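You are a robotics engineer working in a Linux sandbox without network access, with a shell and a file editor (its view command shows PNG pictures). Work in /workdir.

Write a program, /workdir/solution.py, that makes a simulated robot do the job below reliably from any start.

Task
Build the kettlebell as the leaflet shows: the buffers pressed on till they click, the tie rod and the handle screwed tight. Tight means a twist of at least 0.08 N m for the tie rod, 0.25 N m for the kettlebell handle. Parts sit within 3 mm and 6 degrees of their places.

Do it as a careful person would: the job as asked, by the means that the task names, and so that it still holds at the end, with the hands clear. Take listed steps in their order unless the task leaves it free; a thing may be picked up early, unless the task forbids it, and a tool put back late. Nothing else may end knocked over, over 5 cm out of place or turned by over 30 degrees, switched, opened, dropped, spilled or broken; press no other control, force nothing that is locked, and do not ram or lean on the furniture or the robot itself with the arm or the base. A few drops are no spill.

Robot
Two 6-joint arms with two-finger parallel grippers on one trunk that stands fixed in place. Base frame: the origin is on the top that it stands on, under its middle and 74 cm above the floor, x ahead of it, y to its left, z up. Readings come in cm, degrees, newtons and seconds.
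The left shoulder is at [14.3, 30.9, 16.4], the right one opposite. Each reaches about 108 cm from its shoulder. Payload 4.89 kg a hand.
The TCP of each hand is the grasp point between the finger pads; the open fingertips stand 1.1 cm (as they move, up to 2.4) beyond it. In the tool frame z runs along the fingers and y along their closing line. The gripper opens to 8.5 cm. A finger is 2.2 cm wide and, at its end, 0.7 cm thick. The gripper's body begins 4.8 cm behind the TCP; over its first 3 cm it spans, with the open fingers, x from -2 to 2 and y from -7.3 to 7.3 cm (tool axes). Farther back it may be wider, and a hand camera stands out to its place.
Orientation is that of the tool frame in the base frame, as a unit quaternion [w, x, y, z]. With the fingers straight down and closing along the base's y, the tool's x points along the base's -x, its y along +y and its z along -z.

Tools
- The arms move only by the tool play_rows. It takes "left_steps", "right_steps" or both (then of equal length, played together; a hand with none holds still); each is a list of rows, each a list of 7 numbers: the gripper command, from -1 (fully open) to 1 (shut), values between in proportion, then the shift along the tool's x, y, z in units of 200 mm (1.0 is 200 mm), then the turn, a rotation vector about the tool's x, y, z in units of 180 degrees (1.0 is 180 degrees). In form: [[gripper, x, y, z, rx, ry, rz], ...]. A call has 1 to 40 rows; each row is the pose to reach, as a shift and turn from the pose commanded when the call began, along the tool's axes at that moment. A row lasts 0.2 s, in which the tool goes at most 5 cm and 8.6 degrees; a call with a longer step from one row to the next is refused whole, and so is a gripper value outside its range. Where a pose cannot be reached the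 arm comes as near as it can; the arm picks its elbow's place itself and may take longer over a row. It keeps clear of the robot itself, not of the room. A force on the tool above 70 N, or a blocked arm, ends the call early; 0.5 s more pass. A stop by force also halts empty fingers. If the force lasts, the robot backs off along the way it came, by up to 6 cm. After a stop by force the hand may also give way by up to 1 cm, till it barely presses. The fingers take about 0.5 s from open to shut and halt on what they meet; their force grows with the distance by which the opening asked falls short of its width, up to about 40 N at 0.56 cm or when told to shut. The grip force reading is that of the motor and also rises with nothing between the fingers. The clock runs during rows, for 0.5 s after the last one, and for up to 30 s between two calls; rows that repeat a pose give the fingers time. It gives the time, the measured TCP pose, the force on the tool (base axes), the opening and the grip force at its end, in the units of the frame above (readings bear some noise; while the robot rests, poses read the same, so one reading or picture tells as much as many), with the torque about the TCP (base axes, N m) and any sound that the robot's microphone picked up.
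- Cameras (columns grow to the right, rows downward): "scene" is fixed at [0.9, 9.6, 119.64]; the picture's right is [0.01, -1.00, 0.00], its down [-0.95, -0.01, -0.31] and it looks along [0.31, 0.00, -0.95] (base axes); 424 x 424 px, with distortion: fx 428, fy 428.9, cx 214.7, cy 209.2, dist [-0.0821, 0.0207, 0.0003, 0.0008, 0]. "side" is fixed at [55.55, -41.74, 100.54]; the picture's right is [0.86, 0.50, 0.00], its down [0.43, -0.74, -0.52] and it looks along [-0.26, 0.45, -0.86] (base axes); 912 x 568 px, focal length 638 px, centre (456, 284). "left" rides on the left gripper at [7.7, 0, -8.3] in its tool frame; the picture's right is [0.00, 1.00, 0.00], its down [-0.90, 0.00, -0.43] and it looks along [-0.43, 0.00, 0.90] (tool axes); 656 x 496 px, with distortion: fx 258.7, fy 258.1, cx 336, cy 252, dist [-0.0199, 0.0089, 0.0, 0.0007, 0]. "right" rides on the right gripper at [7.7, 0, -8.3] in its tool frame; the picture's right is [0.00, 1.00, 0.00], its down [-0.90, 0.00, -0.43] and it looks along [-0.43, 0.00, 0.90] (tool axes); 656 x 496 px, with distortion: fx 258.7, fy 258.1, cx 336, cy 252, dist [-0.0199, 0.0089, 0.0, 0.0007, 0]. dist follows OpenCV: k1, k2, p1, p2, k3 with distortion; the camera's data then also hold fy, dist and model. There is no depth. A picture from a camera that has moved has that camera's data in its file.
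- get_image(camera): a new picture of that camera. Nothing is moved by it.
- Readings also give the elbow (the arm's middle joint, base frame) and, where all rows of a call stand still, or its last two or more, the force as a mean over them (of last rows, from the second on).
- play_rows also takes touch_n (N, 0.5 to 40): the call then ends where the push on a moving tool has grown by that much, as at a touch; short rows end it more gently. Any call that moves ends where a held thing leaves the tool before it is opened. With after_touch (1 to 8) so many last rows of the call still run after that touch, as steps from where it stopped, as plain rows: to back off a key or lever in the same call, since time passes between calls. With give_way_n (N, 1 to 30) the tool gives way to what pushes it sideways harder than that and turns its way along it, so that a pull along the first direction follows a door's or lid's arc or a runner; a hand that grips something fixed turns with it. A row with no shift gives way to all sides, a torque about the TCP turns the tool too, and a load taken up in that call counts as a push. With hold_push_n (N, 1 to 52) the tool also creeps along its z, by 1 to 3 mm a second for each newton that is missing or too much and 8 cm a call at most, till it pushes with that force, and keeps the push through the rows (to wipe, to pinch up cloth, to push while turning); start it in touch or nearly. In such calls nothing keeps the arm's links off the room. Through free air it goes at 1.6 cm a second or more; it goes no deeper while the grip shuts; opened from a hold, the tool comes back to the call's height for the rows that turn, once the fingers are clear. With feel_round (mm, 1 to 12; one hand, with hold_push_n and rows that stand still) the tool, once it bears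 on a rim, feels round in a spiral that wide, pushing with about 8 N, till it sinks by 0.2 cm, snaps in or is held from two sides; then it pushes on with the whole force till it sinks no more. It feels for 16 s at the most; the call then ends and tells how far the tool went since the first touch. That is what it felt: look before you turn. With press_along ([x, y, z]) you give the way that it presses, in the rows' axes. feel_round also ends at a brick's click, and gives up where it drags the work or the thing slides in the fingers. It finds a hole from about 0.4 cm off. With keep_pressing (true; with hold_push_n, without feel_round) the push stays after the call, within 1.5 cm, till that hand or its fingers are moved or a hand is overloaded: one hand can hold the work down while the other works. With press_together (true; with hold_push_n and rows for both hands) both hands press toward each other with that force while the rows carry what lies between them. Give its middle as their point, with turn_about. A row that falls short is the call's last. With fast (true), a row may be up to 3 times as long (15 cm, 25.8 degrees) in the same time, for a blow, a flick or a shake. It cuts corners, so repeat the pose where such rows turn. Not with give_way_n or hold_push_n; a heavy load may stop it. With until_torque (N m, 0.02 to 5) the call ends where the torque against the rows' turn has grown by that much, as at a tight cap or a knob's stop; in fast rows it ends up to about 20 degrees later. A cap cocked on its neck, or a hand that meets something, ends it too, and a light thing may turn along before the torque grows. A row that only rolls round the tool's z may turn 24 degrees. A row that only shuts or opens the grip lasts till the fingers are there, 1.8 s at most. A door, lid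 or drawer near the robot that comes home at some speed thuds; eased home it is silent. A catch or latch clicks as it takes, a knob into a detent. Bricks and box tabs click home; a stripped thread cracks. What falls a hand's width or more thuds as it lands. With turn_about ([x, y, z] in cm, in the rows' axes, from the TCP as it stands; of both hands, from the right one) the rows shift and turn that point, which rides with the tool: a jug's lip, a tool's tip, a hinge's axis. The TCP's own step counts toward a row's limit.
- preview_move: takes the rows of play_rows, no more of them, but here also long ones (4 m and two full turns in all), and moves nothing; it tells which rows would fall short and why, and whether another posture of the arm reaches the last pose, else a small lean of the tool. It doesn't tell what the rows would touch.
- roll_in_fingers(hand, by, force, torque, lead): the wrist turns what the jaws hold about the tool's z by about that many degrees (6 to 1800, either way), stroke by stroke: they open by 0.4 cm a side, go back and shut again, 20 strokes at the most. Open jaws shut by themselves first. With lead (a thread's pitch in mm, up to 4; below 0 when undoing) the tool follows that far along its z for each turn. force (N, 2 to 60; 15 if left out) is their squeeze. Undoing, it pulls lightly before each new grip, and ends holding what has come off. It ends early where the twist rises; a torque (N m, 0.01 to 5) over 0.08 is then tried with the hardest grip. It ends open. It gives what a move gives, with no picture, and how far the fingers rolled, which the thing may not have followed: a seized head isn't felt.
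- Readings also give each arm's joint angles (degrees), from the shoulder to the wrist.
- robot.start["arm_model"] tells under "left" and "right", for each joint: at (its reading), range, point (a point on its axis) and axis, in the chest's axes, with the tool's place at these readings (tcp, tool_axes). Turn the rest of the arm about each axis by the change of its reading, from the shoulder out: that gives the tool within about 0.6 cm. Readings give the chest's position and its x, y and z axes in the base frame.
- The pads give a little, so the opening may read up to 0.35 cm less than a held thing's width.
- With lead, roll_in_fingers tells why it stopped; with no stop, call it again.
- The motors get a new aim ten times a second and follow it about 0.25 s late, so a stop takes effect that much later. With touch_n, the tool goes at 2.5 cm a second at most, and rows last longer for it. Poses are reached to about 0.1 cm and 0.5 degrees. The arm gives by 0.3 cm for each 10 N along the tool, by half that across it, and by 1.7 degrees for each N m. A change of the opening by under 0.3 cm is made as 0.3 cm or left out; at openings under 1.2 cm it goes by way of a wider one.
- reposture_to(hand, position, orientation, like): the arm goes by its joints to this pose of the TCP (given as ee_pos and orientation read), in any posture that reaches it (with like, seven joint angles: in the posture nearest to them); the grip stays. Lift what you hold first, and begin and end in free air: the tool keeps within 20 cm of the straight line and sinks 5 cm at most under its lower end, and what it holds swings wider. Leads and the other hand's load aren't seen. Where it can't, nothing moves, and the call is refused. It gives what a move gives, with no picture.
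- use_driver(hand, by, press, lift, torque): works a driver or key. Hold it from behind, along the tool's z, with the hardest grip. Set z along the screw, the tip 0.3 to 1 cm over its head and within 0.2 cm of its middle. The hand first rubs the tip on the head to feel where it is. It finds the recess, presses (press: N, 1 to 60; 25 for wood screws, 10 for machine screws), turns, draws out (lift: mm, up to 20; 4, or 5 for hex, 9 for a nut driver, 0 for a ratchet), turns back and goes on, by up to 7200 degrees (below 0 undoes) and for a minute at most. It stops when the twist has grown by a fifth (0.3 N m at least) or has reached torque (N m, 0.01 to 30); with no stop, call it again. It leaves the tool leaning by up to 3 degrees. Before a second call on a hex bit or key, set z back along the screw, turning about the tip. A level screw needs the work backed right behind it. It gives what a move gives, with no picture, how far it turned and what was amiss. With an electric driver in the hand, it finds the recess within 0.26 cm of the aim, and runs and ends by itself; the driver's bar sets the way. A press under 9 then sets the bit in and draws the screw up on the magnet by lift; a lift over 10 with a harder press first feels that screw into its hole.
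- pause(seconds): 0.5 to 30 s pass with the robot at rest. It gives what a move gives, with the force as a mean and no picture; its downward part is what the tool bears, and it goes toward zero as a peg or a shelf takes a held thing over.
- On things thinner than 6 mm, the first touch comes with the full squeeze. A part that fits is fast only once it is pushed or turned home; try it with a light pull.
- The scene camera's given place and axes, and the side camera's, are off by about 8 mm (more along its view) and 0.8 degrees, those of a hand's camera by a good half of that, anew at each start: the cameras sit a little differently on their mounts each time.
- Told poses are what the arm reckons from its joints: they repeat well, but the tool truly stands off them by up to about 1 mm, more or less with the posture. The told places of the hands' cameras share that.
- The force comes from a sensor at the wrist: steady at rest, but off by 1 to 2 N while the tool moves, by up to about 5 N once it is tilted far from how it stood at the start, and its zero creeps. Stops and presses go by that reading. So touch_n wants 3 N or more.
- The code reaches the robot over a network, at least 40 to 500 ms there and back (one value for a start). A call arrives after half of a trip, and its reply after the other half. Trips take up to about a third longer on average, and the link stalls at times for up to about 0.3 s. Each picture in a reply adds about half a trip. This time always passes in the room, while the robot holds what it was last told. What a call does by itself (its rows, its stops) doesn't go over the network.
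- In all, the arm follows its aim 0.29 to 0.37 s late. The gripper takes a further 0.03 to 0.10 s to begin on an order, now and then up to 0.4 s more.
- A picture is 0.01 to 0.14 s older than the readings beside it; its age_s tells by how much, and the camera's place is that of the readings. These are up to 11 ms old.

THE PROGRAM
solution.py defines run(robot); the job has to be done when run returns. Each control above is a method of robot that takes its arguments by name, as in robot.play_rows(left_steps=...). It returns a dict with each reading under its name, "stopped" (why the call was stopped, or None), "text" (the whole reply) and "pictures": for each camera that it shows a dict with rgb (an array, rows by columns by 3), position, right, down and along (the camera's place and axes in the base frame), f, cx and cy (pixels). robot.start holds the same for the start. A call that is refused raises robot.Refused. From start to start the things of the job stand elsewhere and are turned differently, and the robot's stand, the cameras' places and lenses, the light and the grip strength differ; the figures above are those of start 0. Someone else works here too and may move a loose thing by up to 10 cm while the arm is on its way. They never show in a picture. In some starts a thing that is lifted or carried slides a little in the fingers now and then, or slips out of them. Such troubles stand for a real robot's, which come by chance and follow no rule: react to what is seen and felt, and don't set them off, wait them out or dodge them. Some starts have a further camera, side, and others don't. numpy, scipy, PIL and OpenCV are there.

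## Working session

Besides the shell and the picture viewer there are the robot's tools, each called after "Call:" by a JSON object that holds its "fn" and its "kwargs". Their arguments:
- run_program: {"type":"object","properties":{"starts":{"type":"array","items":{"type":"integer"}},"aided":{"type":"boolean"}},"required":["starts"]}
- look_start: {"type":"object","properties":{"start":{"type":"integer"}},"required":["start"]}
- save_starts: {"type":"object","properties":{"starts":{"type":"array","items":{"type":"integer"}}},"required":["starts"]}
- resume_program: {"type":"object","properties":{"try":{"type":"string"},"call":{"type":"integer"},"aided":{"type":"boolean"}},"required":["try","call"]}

Start 0 reads:
t: 0.0
left_ee_pos: [32.97, 45.42, 27.89]
left_orientation: [0.0, 0.001, 1.0, 0.0]
left_force: [0.0, 0.0, 0.0]
left_torque: [0.0, 0.0, 0.0]
left_width: 8.52
left_grip_force: 0.0
left_joint angles: [-36.8, -36.9, 0.0, 124.4, 87.5, 90.0, -36.8]
left_elbow: [-14.0, 26.19, 50.4]
right_ee_pos: [65.26, -28.15, 27.85]
right_orientation: [-0.001, -0.001, 1.0, 0.0]
right_force: [0.0, 0.0, 0.0]
right_torque: [0.0, 0.0, 0.0]
right_width: 8.52
right_grip_force: 0.1
right_joint angles: [0.4, 14.5, 0.0, 83.5, 97.9, 90.0, 0.3]
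right_elbow: [16.6, -41.2, 57.6]
chest position: [-0.02, -0.0, 16.4]
chest axes: [[1.0, 0.0, 0.0], [0.0, 1.0, 0.0], [0.0, 0.0, 1.0]]
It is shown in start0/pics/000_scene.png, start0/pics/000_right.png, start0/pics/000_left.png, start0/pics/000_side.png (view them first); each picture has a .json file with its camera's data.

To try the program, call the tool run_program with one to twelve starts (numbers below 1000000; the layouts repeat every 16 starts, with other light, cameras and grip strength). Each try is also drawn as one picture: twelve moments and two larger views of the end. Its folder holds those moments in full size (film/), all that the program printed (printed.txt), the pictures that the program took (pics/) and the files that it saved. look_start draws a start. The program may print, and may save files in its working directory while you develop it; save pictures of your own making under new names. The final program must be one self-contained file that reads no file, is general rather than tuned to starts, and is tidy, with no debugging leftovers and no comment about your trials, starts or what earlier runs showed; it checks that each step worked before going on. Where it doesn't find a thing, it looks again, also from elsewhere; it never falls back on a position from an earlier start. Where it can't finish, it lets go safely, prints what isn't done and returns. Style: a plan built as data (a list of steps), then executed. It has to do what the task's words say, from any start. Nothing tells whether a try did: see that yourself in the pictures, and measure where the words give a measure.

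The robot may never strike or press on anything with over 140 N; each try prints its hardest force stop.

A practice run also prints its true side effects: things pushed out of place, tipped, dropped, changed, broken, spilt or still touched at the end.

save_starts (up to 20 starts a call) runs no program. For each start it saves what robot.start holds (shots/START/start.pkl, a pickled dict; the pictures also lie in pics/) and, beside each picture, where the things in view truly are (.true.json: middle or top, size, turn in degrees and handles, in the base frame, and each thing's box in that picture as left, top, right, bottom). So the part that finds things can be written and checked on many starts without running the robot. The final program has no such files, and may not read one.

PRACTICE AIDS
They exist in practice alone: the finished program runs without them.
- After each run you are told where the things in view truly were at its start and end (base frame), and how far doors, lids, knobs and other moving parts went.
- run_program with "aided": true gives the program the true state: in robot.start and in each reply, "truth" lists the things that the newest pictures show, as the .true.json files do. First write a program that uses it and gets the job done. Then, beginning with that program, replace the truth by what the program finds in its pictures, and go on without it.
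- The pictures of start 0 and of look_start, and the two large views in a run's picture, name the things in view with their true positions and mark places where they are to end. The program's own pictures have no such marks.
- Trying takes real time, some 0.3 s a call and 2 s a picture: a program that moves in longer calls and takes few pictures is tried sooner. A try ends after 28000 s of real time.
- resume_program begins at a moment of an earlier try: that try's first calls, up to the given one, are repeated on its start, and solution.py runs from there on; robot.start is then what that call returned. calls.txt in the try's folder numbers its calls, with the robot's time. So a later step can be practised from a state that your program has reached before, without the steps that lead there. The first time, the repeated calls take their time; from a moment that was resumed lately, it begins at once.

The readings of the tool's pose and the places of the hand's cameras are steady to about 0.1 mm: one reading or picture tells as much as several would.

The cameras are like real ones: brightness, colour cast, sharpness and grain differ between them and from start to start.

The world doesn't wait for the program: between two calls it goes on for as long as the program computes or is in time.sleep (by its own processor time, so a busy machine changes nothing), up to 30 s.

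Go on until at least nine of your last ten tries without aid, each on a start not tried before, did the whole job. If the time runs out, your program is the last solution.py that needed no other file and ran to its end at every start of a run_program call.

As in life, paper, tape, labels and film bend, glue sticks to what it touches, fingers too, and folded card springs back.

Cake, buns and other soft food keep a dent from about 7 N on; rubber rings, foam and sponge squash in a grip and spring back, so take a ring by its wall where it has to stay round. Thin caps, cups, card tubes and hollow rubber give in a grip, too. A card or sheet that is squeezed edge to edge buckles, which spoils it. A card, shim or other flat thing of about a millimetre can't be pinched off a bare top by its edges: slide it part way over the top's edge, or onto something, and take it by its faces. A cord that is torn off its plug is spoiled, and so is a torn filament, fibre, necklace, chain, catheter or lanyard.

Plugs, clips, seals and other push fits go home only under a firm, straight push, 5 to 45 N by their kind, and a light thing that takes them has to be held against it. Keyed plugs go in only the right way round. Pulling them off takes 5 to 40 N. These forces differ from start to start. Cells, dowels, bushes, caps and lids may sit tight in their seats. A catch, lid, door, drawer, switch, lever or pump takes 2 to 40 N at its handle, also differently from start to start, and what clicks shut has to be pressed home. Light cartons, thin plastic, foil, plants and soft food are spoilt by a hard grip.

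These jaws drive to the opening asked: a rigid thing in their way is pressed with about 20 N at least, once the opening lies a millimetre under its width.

```bash
cd /workdir; ls -laR . | head -60; cat start0/pics/*.json; nproc; free -g; python3 -c "import cv2, numpy, scipy; print(cv2.__version__, numpy.__version__, scipy.__version__)"; pip list 2>/dev/null
```

```text
.:
total 16
drwxr-xr-x  4 agent agent 4096 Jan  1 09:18 .
drwxr-xr-x 22 root  root  4096 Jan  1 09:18 ..
drwxr-xr-x  2 agent agent 4096 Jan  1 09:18 pics
drwxr-xr-x  3 agent agent 4096 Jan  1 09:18 start0

./pics:
total 8
drwxr-xr-x 2 agent agent 4096 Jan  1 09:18 .
drwxr-xr-x 4 agent agent 4096 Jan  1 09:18 ..

./start0:
total 12
drwxr-xr-x 3 agent agent 4096 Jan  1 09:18 .
drwxr-xr-x 4 agent agent 4096 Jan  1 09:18 ..
drwxr-xr-x 2 agent agent 4096 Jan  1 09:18 pics

./start0/pics:
total 1720
drwxr-xr-x 2 agent agent   4096 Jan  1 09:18 .
drwxr-xr-x 3 agent agent   4096 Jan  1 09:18 ..
-rw-r--r-- 1 agent agent    266 Jan  1  1970 000_left.json
-rw-r--r-- 1 agent agent 392834 Jan  1  1970 000_left.png
-rw-r--r-- 1 agent agent    265 Jan  1  1970 000_right.json
-rw-r--r-- 1 agent agent 315815 Jan  1  1970 000_right.png
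-rw-r--r-- 1 agent agent    267 Jan  1  1970 000_scene.json
-rw-r--r-- 1 agent agent 287747 Jan  1  1970 000_scene.png
-rw-r--r-- 1 agent agent    195 Jan  1  1970 000_side.json
-rw-r--r-- 1 agent agent 729347 Jan  1  1970 000_side.png
{"position": [25.27, 45.34, 36.21], "right": [0.0008, 1.0, 0.002], "down": [0.9025, -0.0015, 0.4305], "along": [0.4305, 0.0015, -0.9025], "f": 258.7, "cx": 336.0, "cy": 252.0, "fy": 258.1, "dist": [-0.0199, 0.0089, 0.0, 0.0007, 0], "model": "radial", "age_s": 0.125}{"position": [57.69, -28.12, 36.19], "right": [-0.0023, 1.0, 0.0027], "down": [0.9038, 0.001, 0.428], "along": [0.428, 0.0035, -0.9038], "f": 258.7, "cx": 336.0, "cy": 252.0, "fy": 258.1, "dist": [-0.0199, 0.0089, 0.0, 0.0007, 0], "model": "radial", "age_s": 0.129}{"position": [0.9, 9.6, 119.64], "right": [0.0091, -1.0, 0.0], "down": [-0.9506, -0.0087, -0.3103], "along": [0.3103, 0.0028, -0.9506], "f": 428.0, "cx": 214.7, "cy": 209.2, "fy": 428.9, "dist": [-0.0821, 0.0207, 0.0003, 0.0008, 0], "model": "radial", "age_s": 0.101}{"position": [55.55, -41.74, 100.54], "right": [0.8633, 0.5047, 0.0], "down": [0.4321, -0.7391, -0.5167], "along": [-0.2608, 0.446, -0.8562], "f": 638.1, "cx": 456.0, "cy": 284.0, "age_s": 0.116}2
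               total        used        free      shared  buff/cache   available
Mem:               3           0           3           0           0           3
Swap:              0           0           0
4.12.0 2.3.5 1.16.1
```

View /workdir/start0/pics/000_scene.png

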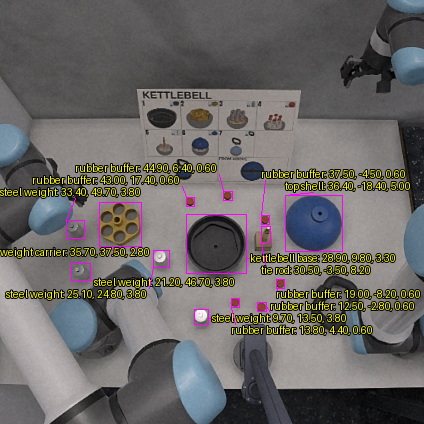

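View /workdir/start0/pics/000_side.png

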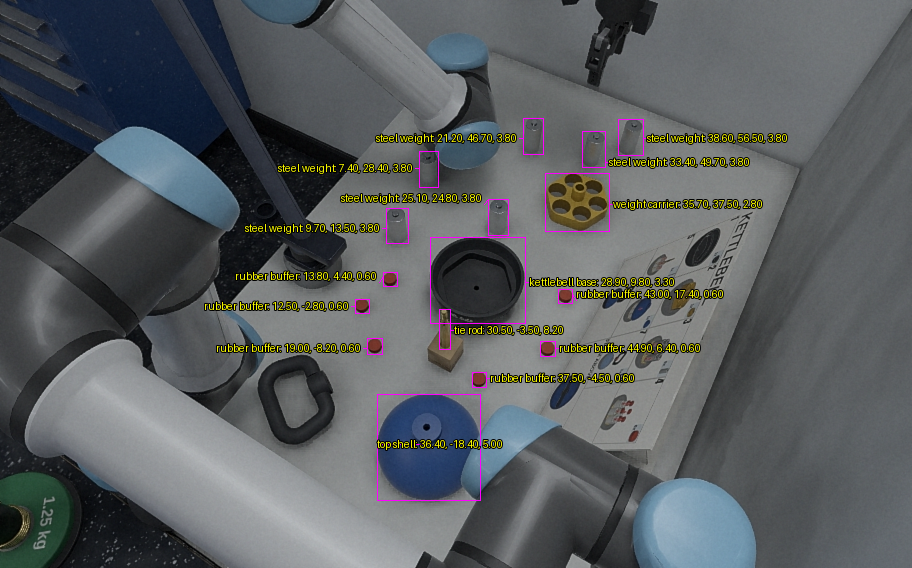

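View /workdir/start0/pics/000_left.png

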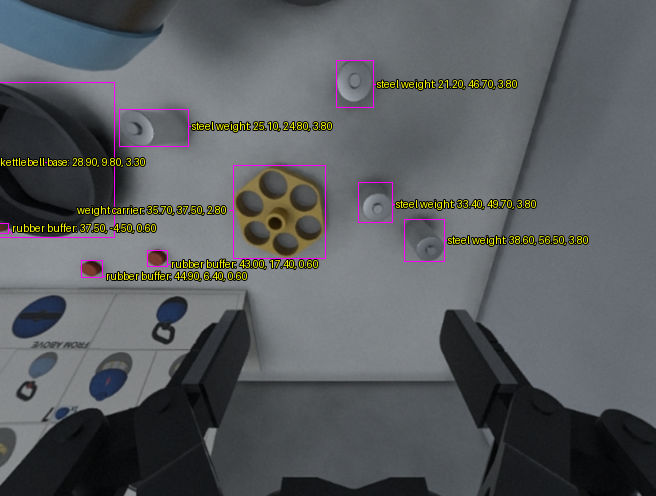

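View /workdir/start0/pics/000_right.png

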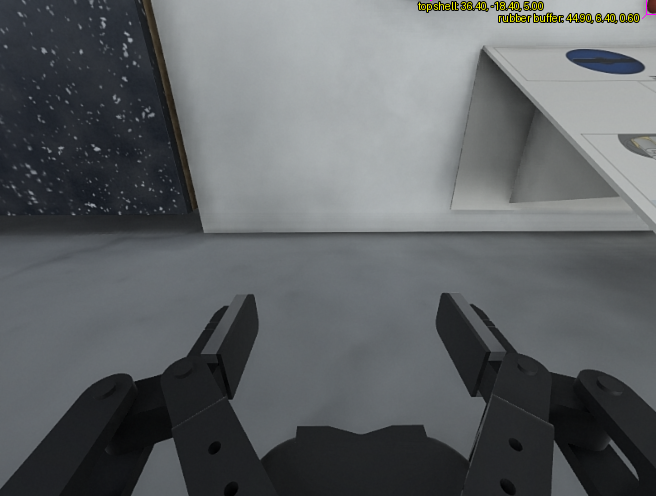

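Call:
{"fn": "save_starts", "kwargs": {"starts": [0,1,2,3,4,5,6,7,8,9,10,11,12,13,14,15]}}

```text
shots/0: start.pkl, pics/000_scene.true.json, pics/000_right.true.json, pics/000_left.true.json, pics/000_side.true.json
shots/1: start.pkl, pics/000_scene.true.json, pics/000_right.true.json, pics/000_left.true.json, pics/000_side.true.json
shots/2: start.pkl, pics/000_scene.true.json, pics/000_right.true.json, pics/000_left.true.json, pics/000_side.true.json
shots/3: start.pkl, pics/000_scene.true.json, pics/000_right.true.json, pics/000_left.true.json, pics/000_side.true.json
shots/4: start.pkl, pics/000_scene.true.json, pics/000_right.true.json, pics/000_left.true.json, pics/000_side.true.json
shots/5: start.pkl, pics/000_scene.true.json, pics/000_right.true.json, pics/000_left.true.json, pics/000_side.true.json
shots/6: start.pkl, pics/000_scene.true.json, pics/000_right.true.json, pics/000_left.true.json, pics/000_side.true.json
shots/7: start.pkl, pics/000_scene.true.json, pics/000_right.true.json, pics/000_left.true.json, pics/000_side.true.json
shots/8: start.pkl, pics/000_scene.true.json, pics/000_right.true.json, pics/000_left.true.json, pics/000_side.true.json
shots/9: start.pkl, pics/000_scene.true.json, pics/000_right.true.json, pics/000_left.true.json, pics/000_side.true.json
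shots/10: start.pkl, pics/000_scene.true.json, pics/000_right.true.json, pics/000_left.true.json, pics/000_side.true.json
shots/11: start.pkl, pics/000_scene.true.json, pics/000_right.true.json, pics/000_left.true.json, pics/000_side.true.json
shots/12: start.pkl, pics/000_scene.true.json, pics/000_right.true.json, pics/000_left.true.json, pics/000_side.true.json
shots/13: start.pkl, pics/000_scene.true.json, pics/000_right.true.json, pics/000_left.true.json, pics/000_side.true.json
shots/14: start.pkl, pics/000_scene.true.json, pics/000_right.true.json, pics/000_left.true.json, pics/000_side.true.json
shots/15: start.pkl, pics/000_scene.true.json, pics/000_right.true.json, pics/000_left.true.json, pics/000_side.true.json
```

```bash
cd /workdir; cat shots/0/pics/000_side.true.json; echo; python3 -c "
import pickle
s=pickle.load(open('shots/0/start.pkl','rb'))
for k,v in s.items():
    if k=='pictures':
        for c,p in v.items(): print(c,{a:(b if a!='rgb' else b.shape) for a,b in p.items()})
    else: print(k,repr(v))
"; ls shots/0/pics; pip list 2>/dev/null; python3 --version; python3 -c "import matplotlib"; python3 -c "import mujoco"
```

```text
{"time_s": 0.0, "things": [{"name": "kettlebell base", "centre": [28.9, 9.8, 3.3], "size": [16.4, 16.4, 6.6], "yaw": 11.0, "tilt": 0, "foot_top_z": [0.0, 6.6], "box": [430, 237, 525, 323]}, {"name": "weight carrier", "centre": [35.7, 37.5, 2.8], "size": [12.3, 11.2, 5.6], "yaw": -114.0, "tilt": 0, "foot_top_z": [0.0, 5.6], "box": [545, 173, 609, 231]}, {"name": "steel weight", "centre": [9.7, 13.5, 3.8], "size": [3.4, 3.4, 7.5], "yaw": -171.0, "tilt": 0, "foot_top_z": [0.0, 7.5], "box": [386, 208, 408, 243]}, {"name": "steel weight", "centre": [7.4, 28.4, 3.8], "size": [3.4, 3.4, 7.5], "yaw": -151.0, "tilt": 0, "foot_top_z":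 [0.0, 7.5], "box": [419, 151, 438, 187]}, {"name": "steel weight", "centre": [21.2, 46.7, 3.8], "size": [3.4, 3.4, 7.5], "yaw": -27.0, "tilt": 0, "foot_top_z": [0.0, 7.5], "box": [523, 118, 543, 154]}, {"name": "steel weight", "centre": [33.4, 49.7, 3.8], "size": [3.4, 3.4, 7.5], "yaw": 128.0, "tilt": 0, "foot_top_z": [0.0, 7.5], "box": [582, 131, 605, 167]}, {"name": "steel weight", "centre": [25.1, 24.8, 3.8], "size": [3.4, 3.4, 7.5], "yaw": -177.0, "tilt": 0, "foot_top_z": [0.0, 7.5], "box": [488, 199, 508, 235]}, {"name": "steel weight", "centre": [38.6, 56.5, 3.8], "size": [3.4, 3.4, 7.5], "yaw": -100.0, "tilt": 0, "foot_top_z": [0.0, 7.5], "box": [618, 119, 643, 155]}, {"name": "top shell", "centre": [36.4, -18.4, 5.0], "size": [16.4, 16.4, 9.9], "yaw": -88.0, "tilt": 0, "foot_top_z": [0.0, 9.9], "box": [377, 394, 480, 500]}, {"name": "rubber buffer", "centre": [43.0, 17.4, 0.6], "size": [2.4, 2.4, 1.2], "yaw": 137.0, "tilt": 0, "foot_top_z": [0.0, 1.2], "box": [558, 289, 572, 303]}, {"name": "rubber buffer", "centre": [19.0, -8.2, 0.6], "size": [2.4, 2.4, 1.2], "yaw": -120.0, "tilt": 0, "foot_top_z": [0.0, 1.2], "box": [367, 338, 382, 354]}, {"name": "rubber buffer", "centre": [37.5, -4.5, 0.6], "size": [2.4, 2.4, 1.2], "yaw": 34.0, "tilt": 0, "foot_top_z": [0.0, 1.2], "box": [472, 372, 486, 387]}, {"name": "rubber buffer", "centre": [12.5, -2.8, 0.6], "size": [2.4, 2.4, 1.2], "yaw": 15.0, "tilt": 0, "foot_top_z": [0.0, 1.2], "box": [355, 299, 369, 313]}, {"name": "rubber buffer", "centre": [13.8, 4.4, 0.6], "size": [2.4, 2.4, 1.2], "yaw": -145.0, "tilt": 0, "foot_top_z": [0.0, 1.2], "box": [383, 272, 397, 286]}, {"name": "rubber buffer", "centre": [44.9, 6.4, 0.6], "size": [2.4, 2.4, 1.2], "yaw": -37.0, "tilt": 0, "foot_top_z": [0.0, 1.2], "box": [540, 341, 555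, 356]}, {"name": "tie rod", "centre": [30.5, -3.5, 8.2], "size": [1.5, 1.5, 15.9], "yaw": -90.0, "tilt": 0, "foot_top_z": [0.2, 16.1], "box": [439, 309, 450, 349]}]}
stopped None
text 't: 0.0\nleft_ee_pos: [32.97, 45.42, 27.89]\nleft_orientation: [0.0, 0.001, 1.0, 0.0]\nleft_force: [0.0, 0.0, 0.0]\nleft_torque: [0.0, 0.0, 0.0]\nleft_width: 8.52\nleft_grip_force: 0.0\nleft_joint angles: [-36.8, -36.9, 0.0, 124.4, 87.5, 90.0, -36.8]\nleft_elbow: [-14.0, 26.19, 50.4]\nright_ee_pos: [65.26, -28.15, 27.85]\nright_orientation: [-0.001, -0.001, 1.0, 0.0]\nright_force: [0.0, 0.0, 0.0]\nright_torque: [0.0, 0.0, 0.0]\nright_width: 8.52\nright_grip_force: 0.1\nright_joint angles: [0.4, 14.5, 0.0, 83.5, 97.9, 90.0, 0.3]\nright_elbow: [16.6, -41.2, 57.6]\nchest position: [-0.02, -0.0, 16.4]\nchest axes: [[1.0, 0.0, 0.0], [0.0, 1.0, 0.0], [0.0, 0.0, 1.0]]'
t 0.0
left_ee_pos [32.97, 45.42, 27.89]
left_orientation [0.0, 0.001, 1.0, 0.0]
left_force [0.0, 0.0, 0.0]
left_torque [0.0, 0.0, 0.0]
left_width 8.52
left_grip_force 0.0
left_joint angles [-36.8, -36.9, 0.0, 124.4, 87.5, 90.0, -36.8]
left_elbow [-14.0, 26.19, 50.4]
right_ee_pos [65.26, -28.15, 27.85]
right_orientation [-0.001, -0.001, 1.0, 0.0]
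right_force [0.0, 0.0, 0.0]
right_torque [0.0, 0.0, 0.0]
right_width 8.52
right_grip_force 0.1
right_joint angles [0.4, 14.5, 0.0, 83.5, 97.9, 90.0, 0.3]
right_elbow [16.6, -41.2, 57.6]
chest position [-0.02, -0.0, 16.4]
chest axes [[1.0, 0.0, 0.0], [0.0, 1.0, 0.0], [0.0, 0.0, 1.0]]
scene {'position': array([  0.9 ,   9.6 , 119.64]), 'right': array([ 0.0091, -1.    ,  0.    ]), 'down': array([-0.9506, -0.0087, -0.3103]), 'along': array([ 0.3103,  0.0028, -0.9506]), 'f': 428.0, 'cx': 214.7, 'cy': 209.2, 'fy': 428.9, 'dist': array([-0.0821,  0.0207,  0.0003,  0.0008,  0.    ]), 'model': 'radial', 'age_s': 0.101, 'rgb': (424, 424, 3)}
right {'position': array([ 57.69, -28.12,  36.19]), 'right': array([-0.0023,  1.    ,  0.0027]), 'down': array([0.9038, 0.001 , 0.428 ]), 'along': array([ 0.428 ,  0.0035, -0.9038]), 'f': 258.7, 'cx': 336.0, 'cy': 252.0, 'fy': 258.1, 'dist': array([-0.0199,  0.0089,  0.    ,  0.0007,  0.    ]), 'model': 'radial', 'age_s': 0.129, 'rgb': (496, 656, 3)}
left {'position': array([25.27, 45.34, 36.21]), 'right': array([8.e-04, 1.e+00, 2.e-03]), 'down': array([ 0.9025, -0.0015,  0.4305]), 'along': array([ 0.4305,  0.0015, -0.9025]), 'f': 258.7, 'cx': 336.0, 'cy': 252.0, 'fy': 258.1, 'dist': array([-0.0199,  0.0089,  0.    ,  0.0007,  0.    ]), 'model': 'radial', 'age_s': 0.125, 'rgb': (496, 656, 3)}
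side {'position': array([ 55.55, -41.74, 100.54]), 'right': array([0.8633, 0.5047, 0.    ]), 'down': array([ 0.4321, -0.7391, -0.5167]), 'along': array([-0.2608,  0.446 , -0.8562]), 'f': 638.1, 'cx': 456.0, 'cy': 284.0, 'age_s': 0.116, 'rgb': (568, 912, 3)}
arm_model {'left': {'at': [-36.78, -36.91, 0.0, 124.4, 87.5, 90.0, -36.84], 'range': [[-170.0, 170.0], [-95.0, 112.0], [0.0, 0.0], [2.0, 164.0], [-66.0, 273.0], [-170.0, 170.0], [-175.0, 175.0]], 'point': [[6.0, 42.0, 0.0], [14.26, 30.95, 0.0], [14.26, 30.95, 0.0], [-14.02, 26.16, 33.99], [17.34, 49.61, 35.7], [24.95, 39.43, 35.7], [32.96, 45.42, 25.71]], 'axis': [[0.0, 0.0, -1.0], [-0.5987, 0.8009, 0.0], [0.0, 0.0, 0.0], [-0.5987, 0.8009, 0.0], [0.5987, -0.8009, 0.0], [0.8009, 0.5987, 0.0001], [-0.0001, 0.0, 1.0]], 'slides': [False, False, False, False, False, False, False], 'tcp': [32.96, 45.42, 11.5], 'tool_axes': [[-1.0, 0.0011, -0.0001], [0.0011, 1.0, 0.0], [0.0001, 0.0, -1.0]]}, 'right': {'at': [0.42, 14.47, 0.0, 83.54, 97.87, 89.96, 0.29], 'range': [[-170.0, 170.0], [-95.0, 112.0], [0.0, 0.0], [2.0, 164.0], [-66.0, 273.0], [-170.0, 170.0], [-175.0, 175.0]], 'point': [[6.0, -42.0, 0.0], [5.9, -28.2, 0.0], [5.9, -28.2, 0.0], [16.61, -41.22, 41.16], [55.43, -40.93, 35.69], [55.34, -28.23, 35.69], [65.31, -28.15, 25.67]], 'axis': [[0.0, 0.0, 1.0], [-0.0074, 1.0, 0.0], [0.0, 0.0, 0.0], [-0.0074, 1.0, 0.0], [0.0074, -1.0, 0.0], [-1.0, -0.0074, 0.0025], [-0.0025, 0.0007, -1.0]], 'slides': [False, False, False, False, False, False, False], 'tcp': [65.28, -28.14, 11.46], 'tool_axes': [[-1.0, -0.0024, 0.0025], [-0.0024, 1.0, 0.0007], [-0.0025, 0.0007, -1.0]]}}
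000_left.json
000_left.png
000_left.true.json
000_right.json
000_right.png
000_right.true.json
000_scene.json
000_scene.png
000_scene.true.json
000_side.json
000_side.png
000_side.true.json
Python 3.13.15Traceback (most recent call last):
  File "<string>", line 1, in <module>
    import matplotlib
ModuleNotFoundError: No module named 'matplotlib'
```

```bash
cd /workdir; mkdir -p dev; python3 -c "
import cv2, numpy as np
ims=[cv2.imread(f'shots/{i}/pics/000_scene.png') for i in range(16)]
print([i.shape for i in ims])
ims=[cv2.resize(i,(424,424)) for i in ims]
cv2.imwrite('dev/scenes.png',np.vstack([np.hstack(ims[r*4:r*4+4]) for r in range(4)]))
im=cv2.imread('shots/0/pics/000_scene.png')
cv2.imwrite('dev/leaf0.png',cv2.resize(im[80:190,125:315],None,fx=6,fy=6,interpolation=cv2.INTER_CUBIC))
"
```

```text
[(424, 424, 3), (424, 424, 3), (424, 424, 3), (424, 424, 3), (424, 424, 3), (424, 424, 3), (424, 424, 3), (424, 424, 3), (424, 424, 3), (424, 424, 3), (424, 424, 3), (424, 424, 3), (424, 424, 3), (424, 424, 3), (424, 424, 3), (424, 424, 3)]
```

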